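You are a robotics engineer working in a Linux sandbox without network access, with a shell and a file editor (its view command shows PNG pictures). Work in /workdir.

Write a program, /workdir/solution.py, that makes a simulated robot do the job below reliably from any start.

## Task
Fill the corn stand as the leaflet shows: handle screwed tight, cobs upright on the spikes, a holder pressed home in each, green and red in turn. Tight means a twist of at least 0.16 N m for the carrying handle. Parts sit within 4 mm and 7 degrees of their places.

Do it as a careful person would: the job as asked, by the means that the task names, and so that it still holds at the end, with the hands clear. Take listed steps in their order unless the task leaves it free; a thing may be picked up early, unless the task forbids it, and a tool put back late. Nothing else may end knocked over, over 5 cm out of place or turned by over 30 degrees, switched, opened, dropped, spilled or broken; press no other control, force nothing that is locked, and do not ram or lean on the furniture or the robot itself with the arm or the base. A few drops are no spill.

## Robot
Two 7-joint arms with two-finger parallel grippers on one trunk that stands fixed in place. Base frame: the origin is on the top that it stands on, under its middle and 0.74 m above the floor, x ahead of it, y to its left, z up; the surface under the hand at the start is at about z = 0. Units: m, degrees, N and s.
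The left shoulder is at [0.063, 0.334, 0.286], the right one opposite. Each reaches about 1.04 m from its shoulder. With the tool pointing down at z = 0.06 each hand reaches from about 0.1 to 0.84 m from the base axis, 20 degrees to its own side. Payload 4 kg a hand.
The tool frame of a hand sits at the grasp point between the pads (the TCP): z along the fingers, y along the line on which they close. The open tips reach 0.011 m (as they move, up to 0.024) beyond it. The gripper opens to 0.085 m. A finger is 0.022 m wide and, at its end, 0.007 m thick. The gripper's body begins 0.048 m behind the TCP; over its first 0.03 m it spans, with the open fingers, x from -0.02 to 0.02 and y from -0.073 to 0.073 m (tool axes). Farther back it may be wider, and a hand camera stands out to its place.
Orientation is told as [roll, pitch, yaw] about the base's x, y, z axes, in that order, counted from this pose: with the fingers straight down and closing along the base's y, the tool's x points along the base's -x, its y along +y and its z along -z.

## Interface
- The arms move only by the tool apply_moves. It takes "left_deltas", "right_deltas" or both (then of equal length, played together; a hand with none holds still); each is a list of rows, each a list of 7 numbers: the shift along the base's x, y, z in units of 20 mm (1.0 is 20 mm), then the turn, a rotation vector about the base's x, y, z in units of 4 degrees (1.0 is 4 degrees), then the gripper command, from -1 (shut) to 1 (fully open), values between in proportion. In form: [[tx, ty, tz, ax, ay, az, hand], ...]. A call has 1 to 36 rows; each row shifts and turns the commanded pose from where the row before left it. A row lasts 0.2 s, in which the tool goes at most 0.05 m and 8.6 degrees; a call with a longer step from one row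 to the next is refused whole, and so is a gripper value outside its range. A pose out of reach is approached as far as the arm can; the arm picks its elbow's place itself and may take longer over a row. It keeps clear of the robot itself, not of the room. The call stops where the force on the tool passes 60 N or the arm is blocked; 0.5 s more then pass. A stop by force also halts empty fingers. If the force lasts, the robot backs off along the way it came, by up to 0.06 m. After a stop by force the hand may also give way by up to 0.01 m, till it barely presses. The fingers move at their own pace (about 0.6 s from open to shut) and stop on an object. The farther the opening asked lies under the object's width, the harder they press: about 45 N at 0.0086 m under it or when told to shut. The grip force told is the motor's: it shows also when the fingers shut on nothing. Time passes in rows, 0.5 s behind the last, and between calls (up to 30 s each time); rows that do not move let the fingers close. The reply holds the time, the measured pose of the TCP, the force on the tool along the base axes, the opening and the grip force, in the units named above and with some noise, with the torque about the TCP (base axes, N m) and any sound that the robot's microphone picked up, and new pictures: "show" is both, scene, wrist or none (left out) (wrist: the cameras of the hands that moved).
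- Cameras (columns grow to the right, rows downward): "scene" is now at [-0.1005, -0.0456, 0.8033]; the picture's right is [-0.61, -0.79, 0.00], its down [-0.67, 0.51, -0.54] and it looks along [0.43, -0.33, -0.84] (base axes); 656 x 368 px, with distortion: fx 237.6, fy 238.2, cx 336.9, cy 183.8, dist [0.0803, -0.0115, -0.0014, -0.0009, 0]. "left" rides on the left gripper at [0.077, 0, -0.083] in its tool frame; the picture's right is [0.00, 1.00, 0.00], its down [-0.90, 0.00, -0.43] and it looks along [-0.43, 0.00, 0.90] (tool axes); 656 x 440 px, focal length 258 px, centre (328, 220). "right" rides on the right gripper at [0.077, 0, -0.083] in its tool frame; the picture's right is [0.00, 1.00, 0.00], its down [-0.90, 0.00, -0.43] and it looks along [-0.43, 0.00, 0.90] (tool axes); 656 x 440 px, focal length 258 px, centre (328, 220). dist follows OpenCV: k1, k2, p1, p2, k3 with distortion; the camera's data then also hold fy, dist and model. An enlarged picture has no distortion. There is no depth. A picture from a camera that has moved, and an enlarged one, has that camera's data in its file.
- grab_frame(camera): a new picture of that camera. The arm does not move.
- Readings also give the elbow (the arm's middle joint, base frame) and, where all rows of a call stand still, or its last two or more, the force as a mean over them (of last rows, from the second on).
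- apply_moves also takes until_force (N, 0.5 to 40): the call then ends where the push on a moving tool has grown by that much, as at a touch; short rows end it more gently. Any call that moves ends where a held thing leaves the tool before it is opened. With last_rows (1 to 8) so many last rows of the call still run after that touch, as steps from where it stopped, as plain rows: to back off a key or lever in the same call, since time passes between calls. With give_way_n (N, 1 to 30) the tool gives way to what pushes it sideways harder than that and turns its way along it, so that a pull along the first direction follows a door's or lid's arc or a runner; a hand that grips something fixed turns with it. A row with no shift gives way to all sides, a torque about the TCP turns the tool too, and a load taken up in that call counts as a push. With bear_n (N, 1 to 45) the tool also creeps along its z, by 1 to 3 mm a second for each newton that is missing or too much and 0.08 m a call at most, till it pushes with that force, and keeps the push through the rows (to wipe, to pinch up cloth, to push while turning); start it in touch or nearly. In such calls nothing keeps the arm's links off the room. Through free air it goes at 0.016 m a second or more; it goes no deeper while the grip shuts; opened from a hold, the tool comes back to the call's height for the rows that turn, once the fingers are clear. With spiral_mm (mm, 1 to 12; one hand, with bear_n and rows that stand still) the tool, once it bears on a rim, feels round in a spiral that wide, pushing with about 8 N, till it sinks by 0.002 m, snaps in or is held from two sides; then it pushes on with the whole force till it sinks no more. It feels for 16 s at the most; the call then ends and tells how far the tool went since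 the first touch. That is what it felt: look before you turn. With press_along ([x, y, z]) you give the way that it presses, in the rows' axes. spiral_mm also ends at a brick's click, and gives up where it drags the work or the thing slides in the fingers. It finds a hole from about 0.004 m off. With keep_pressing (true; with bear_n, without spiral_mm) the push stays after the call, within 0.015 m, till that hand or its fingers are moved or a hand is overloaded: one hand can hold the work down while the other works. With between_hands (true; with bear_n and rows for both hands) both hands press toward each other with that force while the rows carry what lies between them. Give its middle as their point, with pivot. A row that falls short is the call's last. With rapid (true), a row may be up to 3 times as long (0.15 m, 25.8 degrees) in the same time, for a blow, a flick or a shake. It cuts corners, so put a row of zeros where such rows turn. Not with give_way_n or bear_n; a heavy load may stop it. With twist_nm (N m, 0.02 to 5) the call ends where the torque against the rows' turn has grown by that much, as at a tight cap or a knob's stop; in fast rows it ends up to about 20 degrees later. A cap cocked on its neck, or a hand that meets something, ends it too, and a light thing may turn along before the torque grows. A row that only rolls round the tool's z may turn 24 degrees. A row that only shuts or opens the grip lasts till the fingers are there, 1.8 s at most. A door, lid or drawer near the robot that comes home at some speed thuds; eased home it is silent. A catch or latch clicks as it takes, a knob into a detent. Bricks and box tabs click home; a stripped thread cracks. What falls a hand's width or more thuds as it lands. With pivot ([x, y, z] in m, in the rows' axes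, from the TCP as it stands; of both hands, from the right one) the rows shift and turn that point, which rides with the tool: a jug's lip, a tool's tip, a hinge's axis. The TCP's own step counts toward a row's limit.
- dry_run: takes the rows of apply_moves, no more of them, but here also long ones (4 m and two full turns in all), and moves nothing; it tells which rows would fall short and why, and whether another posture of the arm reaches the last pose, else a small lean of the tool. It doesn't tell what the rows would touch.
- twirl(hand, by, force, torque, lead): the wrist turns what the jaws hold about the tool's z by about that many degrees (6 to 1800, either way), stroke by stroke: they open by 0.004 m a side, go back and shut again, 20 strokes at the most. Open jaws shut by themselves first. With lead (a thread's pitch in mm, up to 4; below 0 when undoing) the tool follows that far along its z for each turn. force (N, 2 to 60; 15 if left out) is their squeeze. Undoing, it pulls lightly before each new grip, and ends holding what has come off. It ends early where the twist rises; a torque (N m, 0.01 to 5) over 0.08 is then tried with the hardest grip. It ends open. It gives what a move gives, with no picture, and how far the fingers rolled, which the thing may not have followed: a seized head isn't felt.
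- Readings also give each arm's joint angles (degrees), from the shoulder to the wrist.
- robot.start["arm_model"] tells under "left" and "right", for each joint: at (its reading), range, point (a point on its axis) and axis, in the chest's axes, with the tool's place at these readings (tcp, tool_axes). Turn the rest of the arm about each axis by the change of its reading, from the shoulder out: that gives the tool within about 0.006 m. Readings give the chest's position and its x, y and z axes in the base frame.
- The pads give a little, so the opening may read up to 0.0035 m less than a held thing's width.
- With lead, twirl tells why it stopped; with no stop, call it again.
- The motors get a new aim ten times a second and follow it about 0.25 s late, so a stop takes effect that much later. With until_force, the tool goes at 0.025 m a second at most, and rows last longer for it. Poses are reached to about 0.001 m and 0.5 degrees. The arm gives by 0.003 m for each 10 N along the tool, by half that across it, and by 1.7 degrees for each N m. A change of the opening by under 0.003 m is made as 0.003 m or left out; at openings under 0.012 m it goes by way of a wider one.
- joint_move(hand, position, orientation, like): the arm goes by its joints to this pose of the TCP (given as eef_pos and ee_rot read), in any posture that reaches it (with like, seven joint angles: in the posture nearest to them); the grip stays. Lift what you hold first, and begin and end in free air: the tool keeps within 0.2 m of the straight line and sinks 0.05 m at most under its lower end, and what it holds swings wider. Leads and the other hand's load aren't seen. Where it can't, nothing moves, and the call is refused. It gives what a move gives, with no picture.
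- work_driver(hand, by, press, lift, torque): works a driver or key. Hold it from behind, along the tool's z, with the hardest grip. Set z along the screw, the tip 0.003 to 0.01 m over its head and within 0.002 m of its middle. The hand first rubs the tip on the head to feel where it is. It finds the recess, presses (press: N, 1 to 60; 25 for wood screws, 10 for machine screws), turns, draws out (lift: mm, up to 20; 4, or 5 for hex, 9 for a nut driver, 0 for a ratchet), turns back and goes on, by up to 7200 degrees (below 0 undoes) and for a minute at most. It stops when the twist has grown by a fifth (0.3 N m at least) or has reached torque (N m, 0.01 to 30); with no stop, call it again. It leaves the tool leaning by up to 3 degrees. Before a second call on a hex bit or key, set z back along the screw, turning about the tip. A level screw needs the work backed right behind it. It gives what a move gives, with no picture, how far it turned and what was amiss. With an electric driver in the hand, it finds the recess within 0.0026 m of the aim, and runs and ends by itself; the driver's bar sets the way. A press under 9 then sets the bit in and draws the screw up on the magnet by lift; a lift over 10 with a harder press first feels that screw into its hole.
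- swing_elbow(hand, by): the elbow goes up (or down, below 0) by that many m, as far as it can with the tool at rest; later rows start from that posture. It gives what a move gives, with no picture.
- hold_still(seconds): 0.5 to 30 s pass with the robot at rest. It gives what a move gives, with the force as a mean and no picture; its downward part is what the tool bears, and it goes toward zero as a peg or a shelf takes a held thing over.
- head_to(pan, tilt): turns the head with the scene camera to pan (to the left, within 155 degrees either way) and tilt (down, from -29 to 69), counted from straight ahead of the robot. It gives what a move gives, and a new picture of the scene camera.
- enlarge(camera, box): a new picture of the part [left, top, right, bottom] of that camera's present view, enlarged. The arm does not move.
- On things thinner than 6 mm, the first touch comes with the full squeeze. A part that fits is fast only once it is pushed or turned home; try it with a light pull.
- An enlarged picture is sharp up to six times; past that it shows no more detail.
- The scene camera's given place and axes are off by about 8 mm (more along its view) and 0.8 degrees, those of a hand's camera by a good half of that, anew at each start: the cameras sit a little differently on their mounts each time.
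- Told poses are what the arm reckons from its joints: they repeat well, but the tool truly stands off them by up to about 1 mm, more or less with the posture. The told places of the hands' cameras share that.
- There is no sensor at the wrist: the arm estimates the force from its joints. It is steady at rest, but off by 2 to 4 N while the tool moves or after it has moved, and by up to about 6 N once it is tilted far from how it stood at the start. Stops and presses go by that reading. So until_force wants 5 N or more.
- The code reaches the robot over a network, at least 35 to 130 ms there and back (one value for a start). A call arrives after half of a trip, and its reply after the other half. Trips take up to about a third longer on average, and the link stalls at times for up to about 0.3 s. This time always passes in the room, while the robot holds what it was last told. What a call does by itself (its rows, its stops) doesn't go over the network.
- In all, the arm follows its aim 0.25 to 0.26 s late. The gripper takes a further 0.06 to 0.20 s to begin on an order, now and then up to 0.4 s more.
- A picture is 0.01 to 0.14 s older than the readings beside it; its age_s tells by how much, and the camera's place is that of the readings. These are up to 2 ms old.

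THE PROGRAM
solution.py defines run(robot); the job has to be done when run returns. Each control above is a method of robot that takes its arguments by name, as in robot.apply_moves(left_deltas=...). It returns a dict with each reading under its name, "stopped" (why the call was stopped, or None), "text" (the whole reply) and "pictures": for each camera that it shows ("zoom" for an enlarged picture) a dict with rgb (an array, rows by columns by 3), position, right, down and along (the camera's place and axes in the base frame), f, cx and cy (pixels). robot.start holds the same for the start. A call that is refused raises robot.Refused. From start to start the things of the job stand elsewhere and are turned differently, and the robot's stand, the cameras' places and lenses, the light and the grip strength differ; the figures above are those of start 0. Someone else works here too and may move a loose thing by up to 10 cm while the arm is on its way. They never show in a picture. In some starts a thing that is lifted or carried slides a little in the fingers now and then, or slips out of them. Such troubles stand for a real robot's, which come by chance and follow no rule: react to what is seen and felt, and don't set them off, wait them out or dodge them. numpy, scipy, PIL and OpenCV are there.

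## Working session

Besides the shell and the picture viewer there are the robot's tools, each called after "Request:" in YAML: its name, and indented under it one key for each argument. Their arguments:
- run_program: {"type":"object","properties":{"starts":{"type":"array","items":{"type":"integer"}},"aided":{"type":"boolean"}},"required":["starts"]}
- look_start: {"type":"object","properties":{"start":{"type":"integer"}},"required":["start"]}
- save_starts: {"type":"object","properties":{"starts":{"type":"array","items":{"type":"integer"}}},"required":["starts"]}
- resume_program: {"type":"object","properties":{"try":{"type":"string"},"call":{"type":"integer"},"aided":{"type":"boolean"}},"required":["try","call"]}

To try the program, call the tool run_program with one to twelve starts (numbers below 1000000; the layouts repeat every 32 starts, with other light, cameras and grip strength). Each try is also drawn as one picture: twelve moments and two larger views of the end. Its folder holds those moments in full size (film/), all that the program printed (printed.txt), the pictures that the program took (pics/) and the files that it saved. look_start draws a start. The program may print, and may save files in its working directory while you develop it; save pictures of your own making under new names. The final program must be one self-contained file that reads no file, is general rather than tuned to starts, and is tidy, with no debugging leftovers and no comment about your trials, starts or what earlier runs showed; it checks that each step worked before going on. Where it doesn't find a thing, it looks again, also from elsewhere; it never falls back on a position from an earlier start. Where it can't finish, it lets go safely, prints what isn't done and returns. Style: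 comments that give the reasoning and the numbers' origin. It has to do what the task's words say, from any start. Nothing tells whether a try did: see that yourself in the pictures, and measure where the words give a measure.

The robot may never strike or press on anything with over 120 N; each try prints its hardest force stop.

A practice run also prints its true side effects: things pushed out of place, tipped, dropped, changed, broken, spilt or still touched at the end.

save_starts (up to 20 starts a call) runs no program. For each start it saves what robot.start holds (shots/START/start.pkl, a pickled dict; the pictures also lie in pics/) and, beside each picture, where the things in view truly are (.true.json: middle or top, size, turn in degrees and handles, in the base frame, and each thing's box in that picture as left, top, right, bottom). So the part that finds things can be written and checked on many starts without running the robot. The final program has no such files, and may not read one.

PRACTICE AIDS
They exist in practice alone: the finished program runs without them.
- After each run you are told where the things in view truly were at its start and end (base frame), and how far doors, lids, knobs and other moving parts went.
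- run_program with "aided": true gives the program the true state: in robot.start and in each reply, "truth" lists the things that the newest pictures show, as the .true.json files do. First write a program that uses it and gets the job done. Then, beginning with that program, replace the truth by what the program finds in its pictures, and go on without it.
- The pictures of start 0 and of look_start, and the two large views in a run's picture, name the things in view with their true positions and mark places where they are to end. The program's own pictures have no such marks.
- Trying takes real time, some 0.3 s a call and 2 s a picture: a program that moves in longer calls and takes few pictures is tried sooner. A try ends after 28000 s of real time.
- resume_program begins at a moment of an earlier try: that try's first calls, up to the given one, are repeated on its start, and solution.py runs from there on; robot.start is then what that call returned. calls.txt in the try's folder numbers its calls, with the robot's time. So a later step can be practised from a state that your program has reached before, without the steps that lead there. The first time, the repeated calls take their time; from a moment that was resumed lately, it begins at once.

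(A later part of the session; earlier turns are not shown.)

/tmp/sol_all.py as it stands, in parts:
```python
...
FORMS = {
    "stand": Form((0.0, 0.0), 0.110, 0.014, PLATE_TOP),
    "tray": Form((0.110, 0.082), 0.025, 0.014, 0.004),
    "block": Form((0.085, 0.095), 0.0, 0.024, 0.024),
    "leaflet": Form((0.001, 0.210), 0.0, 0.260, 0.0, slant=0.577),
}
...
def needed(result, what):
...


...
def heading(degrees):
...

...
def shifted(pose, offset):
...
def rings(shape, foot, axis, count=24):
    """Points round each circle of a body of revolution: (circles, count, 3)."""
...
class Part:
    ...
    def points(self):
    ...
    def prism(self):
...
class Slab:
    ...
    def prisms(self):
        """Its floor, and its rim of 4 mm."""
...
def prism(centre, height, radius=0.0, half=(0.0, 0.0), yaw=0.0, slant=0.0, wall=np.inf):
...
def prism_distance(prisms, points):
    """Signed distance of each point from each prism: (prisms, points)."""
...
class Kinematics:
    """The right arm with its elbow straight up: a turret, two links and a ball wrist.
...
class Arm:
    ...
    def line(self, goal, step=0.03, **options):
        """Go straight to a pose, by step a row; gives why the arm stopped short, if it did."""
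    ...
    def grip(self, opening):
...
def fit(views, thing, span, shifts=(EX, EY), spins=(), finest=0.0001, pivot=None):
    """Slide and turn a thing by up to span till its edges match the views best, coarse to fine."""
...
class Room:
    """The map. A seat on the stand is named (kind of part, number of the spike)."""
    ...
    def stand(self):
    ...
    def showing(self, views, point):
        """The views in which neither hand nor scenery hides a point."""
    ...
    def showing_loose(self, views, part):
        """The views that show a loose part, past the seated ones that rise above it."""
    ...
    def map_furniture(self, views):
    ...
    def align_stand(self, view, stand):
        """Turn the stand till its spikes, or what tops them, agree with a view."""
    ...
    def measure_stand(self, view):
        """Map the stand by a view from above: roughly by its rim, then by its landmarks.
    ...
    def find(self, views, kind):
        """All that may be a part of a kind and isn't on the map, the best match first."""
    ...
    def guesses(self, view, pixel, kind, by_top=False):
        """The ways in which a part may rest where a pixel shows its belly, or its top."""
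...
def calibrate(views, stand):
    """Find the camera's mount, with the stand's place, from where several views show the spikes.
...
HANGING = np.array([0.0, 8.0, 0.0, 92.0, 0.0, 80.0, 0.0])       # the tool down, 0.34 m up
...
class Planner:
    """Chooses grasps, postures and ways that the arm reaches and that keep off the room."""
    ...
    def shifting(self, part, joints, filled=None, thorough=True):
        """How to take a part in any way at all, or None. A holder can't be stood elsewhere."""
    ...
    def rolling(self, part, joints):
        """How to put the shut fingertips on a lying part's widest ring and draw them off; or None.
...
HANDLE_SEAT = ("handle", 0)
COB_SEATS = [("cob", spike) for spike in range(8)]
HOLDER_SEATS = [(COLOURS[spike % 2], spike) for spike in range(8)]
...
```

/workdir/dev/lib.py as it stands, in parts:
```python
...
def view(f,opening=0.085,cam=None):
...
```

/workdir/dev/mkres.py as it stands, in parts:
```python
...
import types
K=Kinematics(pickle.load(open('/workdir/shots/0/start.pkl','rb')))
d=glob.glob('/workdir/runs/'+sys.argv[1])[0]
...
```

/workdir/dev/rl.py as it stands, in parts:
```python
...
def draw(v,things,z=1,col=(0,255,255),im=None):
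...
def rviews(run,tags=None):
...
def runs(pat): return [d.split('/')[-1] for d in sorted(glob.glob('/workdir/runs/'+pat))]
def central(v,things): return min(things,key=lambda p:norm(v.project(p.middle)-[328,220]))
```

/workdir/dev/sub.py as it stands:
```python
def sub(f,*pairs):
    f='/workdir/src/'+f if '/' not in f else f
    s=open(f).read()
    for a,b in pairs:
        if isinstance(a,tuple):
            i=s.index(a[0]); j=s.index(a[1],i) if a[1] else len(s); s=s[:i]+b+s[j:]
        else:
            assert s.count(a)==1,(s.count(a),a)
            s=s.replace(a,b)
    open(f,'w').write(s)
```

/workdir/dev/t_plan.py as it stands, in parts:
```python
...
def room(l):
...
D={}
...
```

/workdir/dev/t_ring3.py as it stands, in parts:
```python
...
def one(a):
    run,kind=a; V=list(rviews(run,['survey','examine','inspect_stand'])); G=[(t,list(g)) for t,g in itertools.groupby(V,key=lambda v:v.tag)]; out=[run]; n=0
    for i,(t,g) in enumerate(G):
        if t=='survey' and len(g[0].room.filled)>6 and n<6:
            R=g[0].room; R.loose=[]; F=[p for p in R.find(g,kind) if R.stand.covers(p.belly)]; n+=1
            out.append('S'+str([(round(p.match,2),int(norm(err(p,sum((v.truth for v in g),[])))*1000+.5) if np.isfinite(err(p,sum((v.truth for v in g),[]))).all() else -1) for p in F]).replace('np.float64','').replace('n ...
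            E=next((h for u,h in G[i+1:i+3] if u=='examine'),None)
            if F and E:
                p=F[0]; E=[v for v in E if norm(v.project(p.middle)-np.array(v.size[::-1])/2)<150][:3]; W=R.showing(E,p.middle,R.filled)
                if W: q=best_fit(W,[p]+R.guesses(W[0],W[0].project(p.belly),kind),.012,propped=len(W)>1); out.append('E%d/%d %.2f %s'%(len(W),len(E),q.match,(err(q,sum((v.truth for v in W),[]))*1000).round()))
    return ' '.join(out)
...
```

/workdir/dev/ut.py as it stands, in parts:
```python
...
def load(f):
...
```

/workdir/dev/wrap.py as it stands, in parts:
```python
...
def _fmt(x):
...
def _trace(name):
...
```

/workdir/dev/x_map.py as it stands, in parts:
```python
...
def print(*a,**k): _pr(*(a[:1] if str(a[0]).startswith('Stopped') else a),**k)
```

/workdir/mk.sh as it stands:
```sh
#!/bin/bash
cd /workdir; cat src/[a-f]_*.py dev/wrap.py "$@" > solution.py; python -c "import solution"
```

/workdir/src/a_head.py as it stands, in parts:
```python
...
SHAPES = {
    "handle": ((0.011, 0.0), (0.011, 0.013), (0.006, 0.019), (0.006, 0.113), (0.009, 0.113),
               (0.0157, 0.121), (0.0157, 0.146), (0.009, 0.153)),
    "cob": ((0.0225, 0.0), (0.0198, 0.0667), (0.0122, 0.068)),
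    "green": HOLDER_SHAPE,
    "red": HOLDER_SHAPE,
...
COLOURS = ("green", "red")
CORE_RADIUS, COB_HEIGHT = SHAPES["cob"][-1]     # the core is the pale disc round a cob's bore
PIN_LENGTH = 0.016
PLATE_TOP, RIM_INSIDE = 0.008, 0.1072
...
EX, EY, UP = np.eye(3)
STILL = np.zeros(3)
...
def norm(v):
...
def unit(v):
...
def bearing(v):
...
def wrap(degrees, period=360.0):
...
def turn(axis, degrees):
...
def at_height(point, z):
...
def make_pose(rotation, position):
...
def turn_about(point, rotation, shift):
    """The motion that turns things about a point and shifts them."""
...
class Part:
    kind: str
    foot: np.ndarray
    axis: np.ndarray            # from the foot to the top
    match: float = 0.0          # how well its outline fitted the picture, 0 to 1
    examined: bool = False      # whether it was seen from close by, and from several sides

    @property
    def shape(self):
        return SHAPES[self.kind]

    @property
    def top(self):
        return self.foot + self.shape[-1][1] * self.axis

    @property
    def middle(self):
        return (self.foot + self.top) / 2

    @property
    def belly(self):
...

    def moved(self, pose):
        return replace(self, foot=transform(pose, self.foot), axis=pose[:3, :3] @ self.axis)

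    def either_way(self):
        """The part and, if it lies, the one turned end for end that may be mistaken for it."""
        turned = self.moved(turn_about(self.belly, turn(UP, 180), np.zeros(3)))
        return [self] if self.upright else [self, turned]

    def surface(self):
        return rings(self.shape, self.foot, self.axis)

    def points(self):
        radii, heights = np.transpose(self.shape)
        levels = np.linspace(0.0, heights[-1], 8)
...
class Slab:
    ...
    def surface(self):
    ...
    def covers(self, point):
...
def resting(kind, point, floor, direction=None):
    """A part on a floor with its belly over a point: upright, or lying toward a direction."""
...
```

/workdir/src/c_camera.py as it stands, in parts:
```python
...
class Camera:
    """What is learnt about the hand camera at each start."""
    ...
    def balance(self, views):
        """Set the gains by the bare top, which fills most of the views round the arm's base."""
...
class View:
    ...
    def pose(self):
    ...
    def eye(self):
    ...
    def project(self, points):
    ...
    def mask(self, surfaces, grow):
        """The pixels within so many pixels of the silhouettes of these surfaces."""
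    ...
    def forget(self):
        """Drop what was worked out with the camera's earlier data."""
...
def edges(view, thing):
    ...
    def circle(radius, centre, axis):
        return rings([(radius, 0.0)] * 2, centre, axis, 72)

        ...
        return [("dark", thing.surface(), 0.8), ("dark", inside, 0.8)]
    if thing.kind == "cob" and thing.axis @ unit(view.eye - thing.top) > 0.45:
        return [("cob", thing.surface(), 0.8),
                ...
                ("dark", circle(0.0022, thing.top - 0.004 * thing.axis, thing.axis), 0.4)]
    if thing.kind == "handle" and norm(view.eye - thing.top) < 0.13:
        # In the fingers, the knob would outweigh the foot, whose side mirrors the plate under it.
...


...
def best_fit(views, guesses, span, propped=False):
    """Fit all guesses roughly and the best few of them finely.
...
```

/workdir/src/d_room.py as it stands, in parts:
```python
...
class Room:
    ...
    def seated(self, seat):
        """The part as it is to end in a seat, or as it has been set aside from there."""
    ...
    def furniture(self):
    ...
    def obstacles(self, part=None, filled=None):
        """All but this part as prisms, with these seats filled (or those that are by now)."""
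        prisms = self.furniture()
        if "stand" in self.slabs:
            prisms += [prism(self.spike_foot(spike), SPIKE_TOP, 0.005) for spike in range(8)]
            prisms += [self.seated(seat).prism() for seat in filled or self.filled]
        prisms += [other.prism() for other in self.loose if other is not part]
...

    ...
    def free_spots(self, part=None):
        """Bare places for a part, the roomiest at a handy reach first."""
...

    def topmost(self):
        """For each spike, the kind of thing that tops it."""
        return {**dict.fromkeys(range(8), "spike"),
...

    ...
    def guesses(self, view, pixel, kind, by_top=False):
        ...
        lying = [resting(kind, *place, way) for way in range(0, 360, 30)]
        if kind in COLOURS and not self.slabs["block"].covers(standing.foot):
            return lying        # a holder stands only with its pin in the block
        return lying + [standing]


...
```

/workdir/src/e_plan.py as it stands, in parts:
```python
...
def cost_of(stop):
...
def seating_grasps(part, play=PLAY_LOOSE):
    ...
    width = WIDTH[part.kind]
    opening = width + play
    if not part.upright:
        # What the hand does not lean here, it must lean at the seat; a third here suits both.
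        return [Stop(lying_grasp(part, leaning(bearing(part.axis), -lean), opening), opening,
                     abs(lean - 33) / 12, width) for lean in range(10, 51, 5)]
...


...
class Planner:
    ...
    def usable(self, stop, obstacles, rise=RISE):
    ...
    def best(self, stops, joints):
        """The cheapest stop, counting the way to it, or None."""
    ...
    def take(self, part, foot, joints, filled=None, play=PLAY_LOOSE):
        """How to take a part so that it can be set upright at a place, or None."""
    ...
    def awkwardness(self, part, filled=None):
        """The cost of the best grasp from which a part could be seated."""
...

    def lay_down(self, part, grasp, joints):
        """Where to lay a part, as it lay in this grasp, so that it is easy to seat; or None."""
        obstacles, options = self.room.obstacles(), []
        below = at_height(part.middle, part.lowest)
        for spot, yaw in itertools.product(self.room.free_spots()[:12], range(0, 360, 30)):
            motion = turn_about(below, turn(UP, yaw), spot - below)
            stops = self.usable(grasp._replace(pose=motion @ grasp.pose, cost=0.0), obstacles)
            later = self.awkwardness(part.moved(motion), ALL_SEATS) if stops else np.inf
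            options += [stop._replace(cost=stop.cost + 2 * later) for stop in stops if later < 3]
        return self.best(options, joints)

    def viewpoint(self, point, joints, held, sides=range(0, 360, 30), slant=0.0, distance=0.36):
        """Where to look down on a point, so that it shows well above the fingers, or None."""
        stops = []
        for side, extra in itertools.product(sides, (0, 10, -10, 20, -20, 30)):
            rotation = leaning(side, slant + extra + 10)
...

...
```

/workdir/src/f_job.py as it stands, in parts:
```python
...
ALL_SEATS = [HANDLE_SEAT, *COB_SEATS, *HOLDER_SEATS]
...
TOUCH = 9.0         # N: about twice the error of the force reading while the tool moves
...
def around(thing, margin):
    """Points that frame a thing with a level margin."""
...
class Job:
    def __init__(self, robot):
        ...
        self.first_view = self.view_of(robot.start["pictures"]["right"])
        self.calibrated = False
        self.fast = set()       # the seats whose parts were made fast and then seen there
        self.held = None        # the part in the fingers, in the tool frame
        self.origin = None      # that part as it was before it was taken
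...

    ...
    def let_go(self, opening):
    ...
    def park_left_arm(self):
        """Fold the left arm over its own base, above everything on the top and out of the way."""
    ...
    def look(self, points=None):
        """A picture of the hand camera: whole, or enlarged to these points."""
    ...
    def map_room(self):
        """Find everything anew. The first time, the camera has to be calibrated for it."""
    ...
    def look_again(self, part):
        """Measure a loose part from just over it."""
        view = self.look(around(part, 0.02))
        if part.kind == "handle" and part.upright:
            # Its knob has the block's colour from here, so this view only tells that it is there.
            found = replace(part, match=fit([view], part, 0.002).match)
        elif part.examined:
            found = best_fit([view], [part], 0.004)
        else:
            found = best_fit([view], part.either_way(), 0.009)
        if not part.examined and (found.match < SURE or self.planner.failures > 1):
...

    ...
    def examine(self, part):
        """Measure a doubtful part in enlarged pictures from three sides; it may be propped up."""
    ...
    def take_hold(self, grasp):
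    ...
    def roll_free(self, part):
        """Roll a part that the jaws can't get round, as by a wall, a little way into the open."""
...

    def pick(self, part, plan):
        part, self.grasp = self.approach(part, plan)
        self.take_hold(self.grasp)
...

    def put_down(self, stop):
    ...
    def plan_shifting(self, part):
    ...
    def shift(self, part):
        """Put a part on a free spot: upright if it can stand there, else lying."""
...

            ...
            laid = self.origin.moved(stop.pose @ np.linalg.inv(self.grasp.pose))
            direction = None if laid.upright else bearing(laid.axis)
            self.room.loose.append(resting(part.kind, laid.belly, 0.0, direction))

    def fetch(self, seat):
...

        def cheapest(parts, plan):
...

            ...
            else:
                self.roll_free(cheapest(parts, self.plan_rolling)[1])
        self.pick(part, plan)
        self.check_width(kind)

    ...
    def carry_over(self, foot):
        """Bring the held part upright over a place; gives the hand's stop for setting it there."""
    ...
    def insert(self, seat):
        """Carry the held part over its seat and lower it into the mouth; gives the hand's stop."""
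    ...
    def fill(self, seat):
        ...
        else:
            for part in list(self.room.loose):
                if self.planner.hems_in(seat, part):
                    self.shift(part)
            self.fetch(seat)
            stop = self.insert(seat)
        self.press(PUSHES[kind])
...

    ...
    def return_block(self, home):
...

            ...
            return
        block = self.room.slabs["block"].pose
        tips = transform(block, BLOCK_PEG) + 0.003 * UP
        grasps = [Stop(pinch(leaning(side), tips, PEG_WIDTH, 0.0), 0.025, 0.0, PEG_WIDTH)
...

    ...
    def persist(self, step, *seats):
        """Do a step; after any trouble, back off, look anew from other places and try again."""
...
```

View /tmp/pm.png

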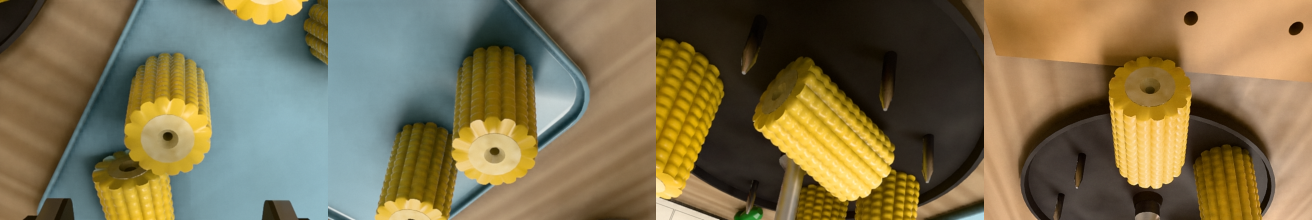

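```bash
cd /workdir/dev && python - <<'E'
from sub import sub
sub('a_head.py',
('''    def moved(self, pose):
        return replace(self, foot=''','''    @property
    def inverted(self):
        return self.axis[2] < -0.8

    def moved(self, pose):
        return replace(self, foot='''),
(('    def either_way(self):','    def surface(self):'),'''    def either_way(self):
        """The part, and the one turned end for end that may be mistaken for it."""
        about = EX if self.upright or self.inverted else UP
        return [self, self.moved(turn_about(self.belly, turn(about, 180), STILL))]

    def settled(self):
        """The part as it comes to rest if it is let go on the bare top."""
        return resting(self.kind, self.belly, 0.0, None if self.upright else bearing(self.axis))

'''))
sub('c_camera.py',
(('    if thing.kind == "cob" and thing.axis @','    if thing.kind == "handle" and norm'),'''    if thing.kind == "cob":
        # Both ends show the core. The bore for the spike is wider than that for the pin.
        for end, out, bore in ((thing.top, thing.axis, 0.0022), (thing.foot, -thing.axis, 0.004)):
            if out @ unit(view.eye - end) > 0.45:
                return [("cob", thing.surface(), 0.8),
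                        ("pale", circle(CORE_RADIUS, end, out), 0.25),
                        ("dark", circle(bore, end - 0.004 * out, out), 0.4)]
'''))
sub('d_room.py',
('''        if kind in COLOURS and not self.slabs["block"].covers(standing.foot):
            return lying        # a holder stands only with its pin in the block
        return lying + [standing]
''','''        # A holder stands upright only with its pin in the block, but it may land on its head.
        return lying + [part for part in standing.either_way() if part.inverted
                        or kind not in COLOURS or self.slabs["block"].covers(part.foot)]
'''))
sub('e_plan.py',
('''    opening = width + play
''','''    opening = width + play
    if part.inverted:
        return []
'''),
(('    def lay_down(self','    def viewpoint'),'''    def lay_down(self, part, grasp, joints):
        """Where to lay a part, as it lay in this grasp, so that it is easy to seat; or None."""
        obstacles, options = self.room.obstacles(), []
        below = at_height(part.middle, part.lowest)
        # One that stood on its head is tipped, so that it lies down; a cob does from 30 degrees on.
        tips = [turn(grasp.pose[:3, 1], tip) for tip in ((45, -45) if part.inverted else (0,))]
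        spots = self.room.free_spots()[:12]
        for spot, yaw, tip in itertools.product(spots, range(0, 360, 30), tips):
            motion = turn_about(below, turn(UP, yaw) @ tip, spot - below)
            stops = self.usable(grasp._replace(pose=motion @ grasp.pose, cost=0.0), obstacles)
            later = self.awkwardness(part.moved(motion).settled(), ALL_SEATS) if stops else np.inf
            options += [stop._replace(cost=stop.cost + 2 * later) for stop in stops if later < 3]
        return self.best(options, joints)

'''))
sub('f_job.py',
('''            direction = None if laid.upright else bearing(laid.axis)
            self.room.loose.append(resting(part.kind, laid.belly, 0.0, direction))
''','''            self.room.loose.append(laid.settled())
'''),
('''        block = self.room.slabs["block"].pose
        tips =''','''        for part in list(self.room.loose):
            if not part.upright and self.room.slabs["block"].covers(part.belly):
                self.shift(part)        # it would roll off, and be shoved against the stand
        block = self.room.slabs["block"].pose
        tips ='''))
E
cat > x_inv.py <<'E'
def work(J):
    J.park_left_arm(); J.map_room(); R=J.room; A=J.arm; P=J.planner
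    la=Job.look_again
    cob=min((p for p in R.loose if p.kind=='cob'),key=lambda p:cost_of(J.plan_shifting(p)))
    J.pick(cob,J.plan_shifting); J.origin=J.origin.either_way()[1]
    J.put_down(P.lay_down(J.origin,J.grasp,A.joints)); J.map_room()
    for kind in ('cob','red','green'):
        for _ in range(3):
            C=[p for p in R.loose if p.kind==kind and not p.upright and not p.inverted]; spot=R.free_spots()[0]; g=None
            for p in C:
                f=p.either_way()[1]; R.loose[R.loose.index(p)]=f; g=P.take(f,spot,A.joints)
                if g: break
                R.loose[R.loose.index(f)]=p
            Job.look_again=lambda J,p:(lambda q:(R.loose.__setitem__(R.loose.index(q),q.either_way()[1]),R.loose[-1])[1])(la(J,p))
            if g:
                J.pick(f,lambda q:P.take(q,spot,A.joints)); J.put_down(J.carry_over(spot)); R.loose.append(resting(kind,spot,0.)); Job.look_again=la; break
            R.loose[R.loose.index(p)]=f; J.pick(f,J.plan_shifting); J.put_down(P.lay_down(J.origin,J.grasp,A.joints)); Job.look_again=la; J.map_room()
    J.map_room()
    for p in list(R.loose):
        if p.inverted or p.upright and p.lowest<.003:
            q=J.examine(p); print(_fmt(p),_fmt(q))
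            R.loose.remove(p); R.loose.insert(0,p)
    _f=Job.fetch
    def fetch(J,seat):
        for p in list(R.loose):
            if p.kind==seat[0] and (p.inverted or p.upright and p.lowest<.003): J.shift(p)
        return _f(J,seat)
    Job.fetch=fetch
    for s in (('cob',0),('cob',1),('green',0),('red',1)): J.persist(J.fill,s)
    J.map_room()
Job.work=work
E
cat > t_inv.py <<'E'
from rl import *
from multiprocessing import Pool
def one(run):
    out=[]
    for v in rviews(run,['look_again']):
        p=central(v,v.room.loose) if v.room.loose else None
        p=min(v.room.loose,key=lambda p:norm(v.project(p.middle)-np.array(v.size[::-1])/2))
        if p.kind=='handle' or p.kind!='cob' and not p.upright: continue
        a,b=[best_fit([v],[q],.009).match for q in p.either_way()]
        out.append((p.kind=='cob',bool(p.upright),a-b,a,run))
    return out
O=sum(Pool(2).map(one,runs('04[4-9]*')*0+runs('051*')+runs('052*')+runs('056*'),1),[])
for k in ((True,True),(True,False),(False,True)):
    d=np.sort([o[2] for o in O if o[:2]==k]); print(k,len(d),d[:8].round(2),np.median(d).round(2))
E
python t_inv.py; cd ..; ./mk.sh dev/x_inv.py
```

```text
(True, True) 196 [0.29 0.36 0.36 0.36 0.37 0.37 0.37 0.37] 0.44
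(True, False) 13 [-0.13  0.05  0.09  0.14  0.15  0.15  0.18  0.2 ] 0.18
(False, True) 3 [0.46 0.48 0.49] 0.48
```

Request:
run_program:
  starts: [4129]
  aided: true

```text
start 4129: the program ran to its end; ended at 222 s after 97 calls; force stops 0; side effects: none; picture: runs/058_start4129/film.png
truly, at the start (base frame, m): corn stand middle [0.31, -0.57, 0.02], turned -90.0 degrees; corn cob middle [0.278, -0.255, 0.038], turned -92.0 degrees; corn cob middle [0.276, -0.323, 0.038], turned -52.0 degrees; corn cob middle [0.274, -0.391, 0.038], turned -12.0 degrees; corn cob middle [0.36, -0.258, 0.038], turned 28.0 degrees; corn cob middle [0.356, -0.394, 0.038], turned 68.0 degrees; corn cob middle [0.442, -0.26, 0.038], turned 108.0 degrees; corn cob middle [0.44, -0.328, 0.038], turned 148.0 degrees; corn cob middle [0.438, -0.396, 0.038], turned -172.0 degrees; carrying handle middle [0.37, -0.81, 0.101], turned 90.0 degrees; green corn holder middle [0.473, -0.525, 0.01], turned 3.0 degrees; green corn holder middle [0.118, -0.941, 0.01], turned -118.0 degrees; green corn holder middle [0.141, -0.812, 0.01], turned -114.0 degrees; green corn holder middle [0.453, -0.775, 0.01], turned -45.0 degrees; red corn holder middle [0.255, -0.832, 0.033], turned -144.0 degrees; red corn holder middle [0.31, -0.939, 0.01], turned 57.0 degrees
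truly, at the end (base frame, m): corn stand middle [0.31, -0.57, 0.02], turned -90.0 degrees; corn cob middle [0.278, -0.255, 0.038], turned -92.0 degrees; corn cob middle [0.276, -0.323, 0.038], turned -52.0 degrees; corn cob middle [0.274, -0.391, 0.038], turned -12.0 degrees; corn cob middle [0.36, -0.258, 0.038], turned 28.0 degrees; corn cob middle [0.356, -0.394, 0.038], turned 68.0 degrees; corn cob middle [0.09, -0.676, 0.034], turned 154.0 degrees; corn cob middle [0.44, -0.328, 0.038], turned 148.0 degrees; corn cob middle [0.438, -0.396, 0.038], turned -172.0 degrees; carrying handle middle [0.37, -0.81, 0.101], turned 90.0 degrees; green corn holder middle [0.473, -0.525, 0.01], turned 3.0 degrees; green corn holder middle [0.141, -0.812, 0.01], turned -114.0 degrees; green corn holder middle [0.453, -0.775, 0.01], turned -45.0 degrees; red corn holder middle [0.255, -0.832, 0.033], turned -144.0 degrees; red corn holder middle [0.31, -0.939, 0.01], turned 57.0 degrees; red corn holder middle [0.163, -1.027, 0.01], turned 92.0 degrees
Stopped, as the red part slipped out of the fingers. Not done: handle, cob part on spike 1, cob part on spike 2, cob part on spike 3, cob part on spike 4, cob part on spike 5, cob part on spike 6, cob part on spike 7, cob part on spike 8, green part on spike 1, red part on spike 2, green part on spike 3, red part on spike 4, green part on spike 5, red part on spike 6, green part on spike 7, red part on spike 8
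t 222 cpu 34 pics 27
```

```bash
cd /workdir && grep -v "travel\|PIC\|fit \|rise\|green(\|red(\|0. 0. 1.\] m0.[5-9].)$\|tray\|block\|stand" runs/058_start4129/log.txt | cut -c1-150 | tail -14; python - <<'E'
import sys; sys.path.insert(0,'dev')
from sub import sub
sub('/workdir/dev/x_inv.py',("    for kind in ('cob','red','green'):\n","    def flip(kind):\n        Job.look_again=la\n"),("    J.map_room()\n    for p in list(R.loose):\n        if p.inv","    for kind in ('cob','red','green'): J.persist(lambda:flip(kind))\n    J.map_room()\n    for p in list(R.loose):\n        if p.inv"))
E
./mk.sh dev/x_inv.py
```

```text
   143   examine cob([ 193.6 -559.7   22.5] [-0.882 -0.471 -0.035] m0.81) -> cob([ 133.2 -591.4   22.5] [ 0.878  0.478 -0.035] m0.71)
   143  look_again cob([ 193.6 -559.7   22.5] [-0.882 -0.471 -0.035] m0.81) -> cob([ 133.2 -591.4   22.5] [ 0.878  0.478 -0.035] m0.71)
   149  look_again cob([ 192.9 -558.9   22.5] [-0.878 -0.478 -0.035] m0.71) -> cob([ 194.9 -561.1   22.5] [-0.902 -0.429 -0.035] m0.42)
   154  look_again cob([ 133.6 -590.3   22.5] [ 0.902  0.429 -0.035] m0.42) -> cob([ 133.9 -591.2   22.5] [ 0.878  0.478 -0.035] m0.39)
   164  lower [ 144.4 -585.4   29.3] -> -0.0004 at [ 144.7 -585.6   28.9] F [-2. -0.  1.] op 58.4
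   168 pick -> None held cob([-42.1   0.   37.3] [ 0.84   0.    -0.543] m0.39)
   184  lower [ 100.3 -677.5   55.6] -> 0.0002 at [  99.8 -677.    55.8] F [0. 1. 0.] op 42.4
   188 put_down Stop([ 100.3 -677.5   55.6] z[-0.83  0.15 -0.54] cam170 op52 c0.2) -> None
   207  lower [ 168.6 -731.5   27. ] -> 0.0000 at [ 168.5 -731.8   27. ] F [1. 0. 1.] op 31.7
   217  JM odd [-97.  58.  -0.  58. -37.  74.  99.] [-104.   72.    0.   47.  -64.   80.  118.] [-104.   72.   -1.   47.  -62.   80.  116.] dt 2.2 e 3
   217  STOP joint_move stopped (right hand): the held thing left the tool; the commanded pose is now the measured one
   217  SOUND heard: thud 
   219 >back_off
   222 back_off -> None
```

Request:
run_program:
  starts: [4130]
  aided: true

```text
start 4130: the program ran to its end; ended at 576 s after 268 calls; force stops 0; side effects: none; picture: runs/059_start4130/film.png
truly, at the start (base frame, m): corn stand middle [0.31, -0.37, 0.02], turned -90.0 degrees; corn cob middle [0.203, -0.042, 0.038], turned -89.0 degrees; corn cob middle [0.204, -0.11, 0.038], turned -49.0 degrees; corn cob middle [0.206, -0.178, 0.038], turned -9.0 degrees; corn cob middle [0.285, -0.041, 0.038], turned 31.0 degrees; corn cob middle [0.288, -0.177, 0.038], turned 71.0 degrees; corn cob middle [0.367, -0.039, 0.038], turned 111.0 degrees; corn cob middle [0.368, -0.107, 0.038], turned 151.0 degrees; corn cob middle [0.37, -0.175, 0.038], turned -169.0 degrees; carrying handle middle [0.37, -0.61, 0.101], turned 90.0 degrees; green corn holder middle [0.143, -0.463, 0.01], turned -147.0 degrees; green corn holder middle [0.513, -0.568, 0.01], turned -100.0 degrees; green corn holder middle [0.151, -0.686, 0.01], turned -122.0 degrees; green corn holder middle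 [0.128, -0.556, 0.01], turned -166.0 degrees; red corn holder middle [0.061, -0.519, 0.01], turned -101.0 degrees; red corn holder middle [0.152, -0.392, 0.01], turned 142.0 degrees
truly, at the end (base frame, m): corn stand middle [0.31, -0.37, 0.02], turned -90.0 degrees; corn cob middle [0.219, -0.777, 0.021], turned 60.0 degrees; corn cob middle [0.204, -0.11, 0.038], turned -49.0 degrees; corn cob middle [0.206, -0.178, 0.038], turned -9.0 degrees; corn cob middle [0.285, -0.041, 0.038], turned 31.0 degrees; corn cob middle [0.288, -0.177, 0.038], turned 71.0 degrees; corn cob middle [0.388, -0.369, 0.042], turned 17.0 degrees; corn cob middle [0.368, -0.107, 0.038], turned 151.0 degrees; corn cob middle [0.365, -0.314, 0.042], turned -174.0 degrees; carrying handle middle [0.37, -0.61, 0.101], turned 90.0 degrees; green corn holder middle [0.143, -0.463, 0.01], turned -147.0 degrees; green corn holder middle [0.513, -0.568, 0.01], turned -100.0 degrees; green corn holder middle [0.382, -0.803, 0.01], turned -147.0 degrees; green corn holder middle [0.388, -0.369, 0.085], turned 68.0 degrees; red corn holder middle [0.365, -0.314, 0.085], turned 79.0 degrees; red corn holder middle [0.465, -0.295, 0.01], turned -88.0 degrees
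cob([ 498.3 -703.     0. ] [0. 0. 1.] m0.83) cob([ 499.2 -702.7   68. ] [ 0. -0. -1.] m0.57)
Trouble: the cob part can't be taken as planned
Done: the handle is tight, and all cobs and holders show in their places.
t 576 cpu 80 pics 59
```

```bash
cd /workdir/dev && grep "look_again cob\|examine cob\|>shift" ../runs/059_start4130/log.txt | cut -c1-150 | tail -7; cat > t_inv2.py <<'E'
from rl import *
import sol_all
V=[v for v in rviews('059_start4130',['examine','look_again']) if norm(v.project(np.array([.499,-.703,.034]))-np.array(v.size[::-1])/2)<80]
p=Part('cob',np.array([.4992,-.7027,.068]),-UP); p=fit(V,p,.003); print(p,len(V),[round(fit([v],q,.005).match,2) for v in V for q in p.either_way()])
def circle(r,c,a): return rings([(r,0.)]*2,c,a,72)
ims=[cv2.resize(draw(v,[p]),(328,220)) for v in V[:4]]; ims+=[ims[0]*0]*(4-len(ims)); cv2.imwrite('/tmp/pm.png',np.hstack(ims)[...,::-1])
def sc(e):
    sol_all.edges=lambda v,t:[e(t)]
    return round(float(fit(V,p,.001).match),2)
print([(round(r*1e3,1),sc(lambda t:('pale',circle(r,t.foot,UP),.25))) for r in np.arange(.0116,.0156,.0004)])
for d in (0,.002,.004): print(d,[(round(r*1e3,1),sc(lambda t:('dark',circle(r,t.foot-d*UP,UP),.4))) for r in np.arange(.002,.0065,.0005)])
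E
python t_inv2.py | sed 's/np.float64//g'
```

```text
   305  >shift cob([ 498.3 -703.     0. ] [0. 0. 1.] m0.83)
   323     examine cob([ 498.3 -703.     0. ] [0. 0. 1.] m0.83) -> cob([ 499.5 -702.7   68. ] [ 0. -0. -1.] m0.60)
   323    look_again cob([ 498.3 -703.     0. ] [0. 0. 1.] m0.83) -> cob([ 499.5 -702.7   68. ] [ 0. -0. -1.] m0.60)
   323  >shift cob([ 499.5 -702.7   68. ] [ 0. -0. -1.] m0.60)
   332    look_again cob([ 499.5 -702.7   68. ] [ 0. -0. -1.] m0.60) -> cob([ 499.9 -701.    68. ] [ 0. -0. -1.] m0.59)
   371    look_again cob([366.2 -37.4   4. ] [0. 0. 1.] m0.88) -> cob([366.1 -38.3   4. ] [0. 0. 1.] m0.85)
   409    look_again cob([ 369. -174.    4.] [0. 0. 1.] m0.88) -> cob([ 369.7 -174.1    4. ] [0. 0. 1.] m0.84)
Part(kind='cob', foot=array([ 0.4994, -0.7027,  0.068 ]), axis=array([ 0.,  0., -1.]), match=(0.553061321375645), examined=False) 8 [(0.64), (0.52), (0.55), (0.59), (0.63), (0.59), (0.61), (0.57), (0.64), (0.56), (0.57), (0.58), (0.63), (0.59), (0.59), (0.58)]
[((11.6), 0.61), ((12.0), 0.65), ((12.4), 0.7), ((12.8), 0.77), ((13.2), 0.9), ((13.6), 0.94), ((14.0), 0.84), ((14.4), 0.65), ((14.8), 0.55), ((15.2), 0.48)]
0 [((2.0), 0.49), ((2.5), 0.52), ((3.0), 0.61), ((3.5), 0.67), ((4.0), 0.78), ((4.5), 0.85), ((5.0), 0.73), ((5.5), 0.56), ((6.0), 0.48)]
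0.002 [((2.0), 0.69), ((2.5), 0.74), ((3.0), 0.83), ((3.5), 0.94), ((4.0), 0.96), ((4.5), 0.82), ((5.0), 0.73), ((5.5), 0.6), ((6.0), 0.4)]
0.004 [((2.0), 0.79), ((2.5), 0.84), ((3.0), 0.94), ((3.5), 0.98), ((4.0), 0.91), ((4.5), 0.7), ((5.0), 0.59), ((5.5), 0.51), ((6.0), 0.44)]
```

View /tmp/pm.png

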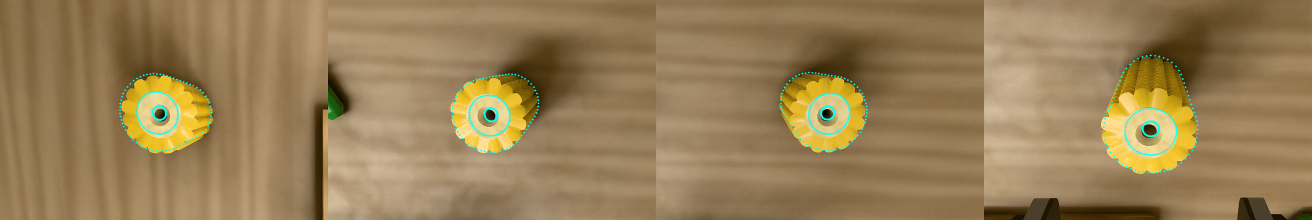

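```bash
cd /workdir/dev && grep -n "CORE_RADIUS" ../src/*.py | cut -c1-120; python - <<'E'
from sub import sub
sub('a_head.py',('''CORE_RADIUS, COB_HEIGHT = SHAPES["cob"][-1]     # the core is the pale disc round a cob's bore
''','''COB_HEIGHT = SHAPES["cob"][-1][1]
COB_ENDS = ((0.0122, 0.0022), (0.0135, 0.0035))     # radii of the pale core and the bore: top, foot
'''))
sub('c_camera.py',
(('        # Both ends show the core.','    if thing.kind == "handle" and norm'),'''        for end, (core, bore) in zip((thing.top, thing.foot), COB_ENDS):
            out = unit(end - thing.middle)
            if out @ unit(view.eye - end) > 0.45:
                return [("cob", thing.surface(), 0.8), ("pale", circle(core, end, out), 0.25),
                        ("dark", circle(bore, end - 0.004 * out, out), 0.4)]
'''))
E
python t_inv2.py | sed 's/np.float64//g' | head -1; sed -i 's/print(k,len(d),/print(k,len(d),min(o[2:] for o in O if o[:2]==k),/' t_inv.py; python t_inv.py | sed 's/np.float64//g'; grep "put_down" ../runs/059_start4130/log.txt | cut -c1-100 | tail -2
cat > t_inv3.py <<'E'
from rl import *
d='/workdir/runs/057_start5029/pics/'; F=sorted(glob.glob(d+'0[0-9][0-9]_*.png')); F=[f for f in F if '/000_' not in f][:11]
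cam=Camera(); S=[view(f,cam=cam) for f in F[:6]]; C=[view(f,cam=cam) for f in F[6:]]; cam.balance(S)
R=Room(np.array([.063,-.334,.286])); R.map_furniture(S); st=R.stand; far=max(C,key=lambda v:v.eye[2]); loc=fit([far],st,.03,shifts=(EX,EY,UP)); st=replace(st,pose=make_pose(turn(UP,wrap(bearing(R.align_stand(far,loc).pose[:3,0]),45)),st.middle))
for _ in range(2):
    cam.mount,st,m=calibrate(C+R.showing(S,st.middle),st); [v.forget() for v in C+S]
R.slabs['stand']=st; R.filled=[HANDLE_SEAT,*COB_SEATS,*HOLDER_SEATS[:5]]
g=lambda *n:[view(glob.glob(d+'%d_*.png'%k)[0],cam=cam) for k in n]
top=g(564)[0]; print(R.measure_stand(top)); top.veil[~top.mask([R.stand.surface()],0)]=np.nan
P=R.find([top]+g(550,552,555,557,559,561),'green'); print(P); p=P[0]
W=R.showing_loose(g(566,568,570),p); q=best_fit(W,[p]+R.guesses(W[0],W[0].project(p.belly),'green'),.012,propped=True); print(q,[round(best_fit([v],q.either_way(),.009).match,2) for v in W])
K=Kinematics(pickle.load(open('/workdir/shots/0/start.pkl','rb'))); PL=Planner(K,R); R.loose=[q]; s=PL.shifting(q,HANGING); print(s.pose[:3,2:].T,s.opening,s.cost,s.width); l=PL.lay_down(q,s,HANGING); print(l.pose[:3,2:].T,l.cost)
E
python t_inv3.py | sed 's/np.float64//g; s/array//g'
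```

```text
../src/a_head.py:43:CORE_RADIUS, COB_HEIGHT = SHAPES["cob"][-1]     # the core is the pale disc round a cob's bore
../src/c_camera.py:173:                        ("pale", circle(CORE_RADIUS, end, out), 0.25),
Part(kind='cob', foot=array([ 0.4987, -0.7019,  0.068 ]), axis=array([ 0.,  0., -1.]), match=(0.7960065244713139), examined=False) 8 [(0.81), (0.52), (0.8), (0.59), (0.84), (0.59), (0.85), (0.57), (0.81), (0.56), (0.8), (0.58), (0.83), (0.59), (0.84), (0.58)]
(True, True) 196 ((0.24191730210768297), (0.7356557683026752), '051_start3039') [0.24 0.25 0.25 0.28 0.28 0.29 0.29 0.3 ] 0.38
(True, False) 13 ((-0.13174534754934852), (0.4729024449869541), '056_start4107') [-0.13  0.05  0.09  0.15  0.18  0.19  0.22  0.24] 0.22
(False, True) 3 ((0.4596307579410991), (0.8037633608106025), '052_start4001') [0.46 0.48 0.49] 0.48
   261 put_down Stop([ 389.3 -807.7   28. ] z[ 0.68 -0.57 -0.47] cam-40 op26 c1.0) -> None
   360   put_down Stop([ 193.6 -758.4   31.4] z[-0.67  0.23 -0.71] cam-19 op52 c0.3) -> None
True
[Part(kind='green', foot=([ 0.1774, -0.5527,  0.034 ]), axis=([-0., -0., -1.]), match=(0.6644119993837565), examined=False)]
Part(kind='green', foot=([ 0.1791, -0.5522,  0.034 ]), axis=([-0., -0., -1.]), match=(0.554894115099846), examined=False) [(0.69), (0.48), (0.6)]
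[[-0.5577 -0.4032 -0.7255]
 [ 0.1907 -0.5438  0.0352]] 0.02848683145511092 2.4178762211010647 0.014769829290492672
[[-0.0263 -0.0029 -0.9997]
 [ 0.3709 -0.6265  0.0353]] 0.3333333333333333
```

```bash
cd /workdir/dev && python - <<'E'
from sub import sub
sub('f_job.py',
('''        view = self.look(around(part, 0.02))
        if part.kind == "handle" and part.upright:
''','''        view = self.look(around(part, 0.02))
        views = self.room.showing_loose([view], part) or [view]
        if part.kind == "handle" and part.upright:
'''),
("match=fit([view], part, 0.002).match)","match=fit(views, part, 0.002).match)"),
("best_fit([view], [part], 0.004)","best_fit(views, [part], 0.004)"),
("best_fit([view], part.either_way(), 0.009)","best_fit(views, part.either_way(), 0.009)"))
E
cat > t_wedge.py <<'E'
from t_plan import *
import copy as cp
def one(i):
    rng=np.random.default_rng(i); L=int(rng.choice(list(D))); R=cp.deepcopy(D[L]); R.loose=[]; P=Planner(K,R); R.filled=[HANDLE_SEAT,*COB_SEATS]+[HOLDER_SEATS[k] for k in rng.permutation(8)[:4]]
    O=R.obstacles()
    while True:
        r=.22*np.sqrt(rng.uniform(.1,1)); a=rng.uniform(-180,180); c=R.stand.middle+r*heading(a)
        fl=max([FORMS[k].floor for k,s in R.slabs.items() if s.covers(c)],default=0.); p=resting('red',c,fl,rng.uniform(0,360))
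        d=prism_distance(O[O[:,-1]>fl+.001],p.points()).min(axis=1)
        if -.0005<d.min()<.001: break
    def feas():
        c=P.awkwardness(p)
        if c<np.inf: return 'direct'
        if P.shifting(p,HANGING,thorough=False) or P.shifting(p,HANGING): return 'shift'
        return 'roll' if P.rolling(p,HANGING) else 'none'
    R.loose=[p]; f=feas(); g=''
    if f in('roll','none'):
        R.slabs['stand']=R.stand.moved(shifted(np.eye(4),-.03*heading(a))); g=feas()
    return f,g,'L%d r%.0f a%.0f dir%.0f second%.0f'%(L,r*1e3,a,wrap(bearing(p.axis)-a),np.sort(d)[1]*1e3)
if __name__=='__main__':
    import collections
    O=Pool(2).map(one,range(int(sys.argv[1])),1); print(collections.Counter(o[:2] for o in O)); [print(*o) for o in O if o[1]]
E
time timeout 570 python t_wedge.py 150
```

```text
Counter({('shift', ''): 106, ('direct', ''): 33, ('none', 'shift'): 9, ('roll', 'shift'): 1, ('none', 'none'): 1})
roll shift L26 r143 a92 dir103 second0
none shift L2 r133 a177 dir-13 second3
none shift L29 r122 a159 dir81 second1
none shift L22 r181 a169 dir-43 second49
none shift L15 r132 a175 dir35 second2
none shift L20 r119 a135 dir-95 second0
none shift L18 r124 a171 dir136 second-0
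none shift L12 r98 a157 dir110 second1
none shift L0 r122 a-101 dir85 second2
none none L12 r142 a170 dir-17 second5
none shift L30 r127 a-170 dir-63 second2
real	3m33.975s
user	6m24.031s
sys	0m0.238s
```

```bash
cd /workdir/dev && python - <<'E'
from sub import sub
sub('d_room.py',
('''    def topmost(self):
''','''    def ways_off(self, part, length):
        """The shifts that take the stand off a part beside it and against nothing, best first."""
        others = self.scenery + [other.prism() for other in self.loose]
        others += self.slabs["tray"].prisms() + self.slabs["block"].prisms()
        off = self.stand.middle - part.belly
        ways = length * heading(bearing(off) + np.array(sorted(range(-75, 76, 15), key=abs)))
        return [way for way in ways if norm(off) < FORMS["stand"].radius + 0.08
                and prism_distance(others, self.stand.surface() + way).min() > 0.002]

    def topmost(self):
'''))
sub('f_job.py',
('''        self.calibrated = False
''','''        self.calibrated = False
        self.drawn = STILL      # how far the hand has shifted the stand
'''),
('''            else:
                self.roll_free(cheapest(parts, self.plan_rolling)[1])
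''','''            elif not any(map(self.draw_stand_off, parts)):
                self.roll_free(cheapest(parts, self.plan_rolling)[1])
'''),
('''    def pick(self, part, plan):
''','''    def draw_stand_off(self, part):
        """Draw the stand by its handle off a part that it hems in; gives whether that could be.

        In all, it goes little over 3 cm of the 5 that the task allows.
        """
        ways = [way for way in self.room.ways_off(part, 0.03) if norm(self.drawn + way) < 0.035]
        if not ways or HANDLE_SEAT not in self.fast:
            return False
        handle = self.room.seated(HANDLE_SEAT)
        others = [seat for seat in self.room.filled if seat != HANDLE_SEAT]
        grasp = self.planner.take(handle, handle.foot + ways[0], self.arm.joints, others)
        self.arm.grip(needed(grasp, "grasp").opening)
        self.take_hold(grasp)
        self.drawn = self.drawn + ways[0]
        self.arm.line(shifted(self.arm.aim, ways[0]), 0.001, until_force=2 * TOUCH)
        self.let_go(grasp.opening)
        self.map_room()
        return True

    def pick(self, part, plan):
'''))
sub('d_room.py',
('''        prisms = self.furniture()
        if "stand" in self.slabs:
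''','''        prisms, filled = self.furniture(), self.filled if filled is None else filled
        if "stand" in self.slabs:
'''),
("for seat in filled or self.filled]","for seat in filled]"))
sub('/workdir/dev/t_wedge.py',("        R.slabs['stand']=R.stand.moved(shifted(np.eye(4),-.03*heading(a))); g=feas()","        W=R.ways_off(p,.03); g='noway'\n        if W: R.slabs['stand']=R.stand.moved(shifted(np.eye(4),W[0])); g=feas()"))
E
cat > x_draw.py <<'E'
_BIG+=('draw_stand_off','return_block'); _trace('draw_stand_off'); _trace('return_block')
_fe=Job.fetch
def fetch(J,seat):
    R=J.room
    if len(R.filled)==16 and not J.drawn.any():
        print('draw',any(J.draw_stand_off(resting('red',R.stand.middle+.13*heading(a),0.,0.)) for a in (180,270,0)),J.drawn)
    return _fe(J,seat)
Job.fetch=fetch
E
timeout 500 python t_wedge.py 150 | head -1; cd ..; ./mk.sh dev/x_draw.py
```

```text
Counter({('shift', ''): 106, ('direct', ''): 33, ('none', 'shift'): 9, ('roll', 'shift'): 1, ('none', 'none'): 1})
```

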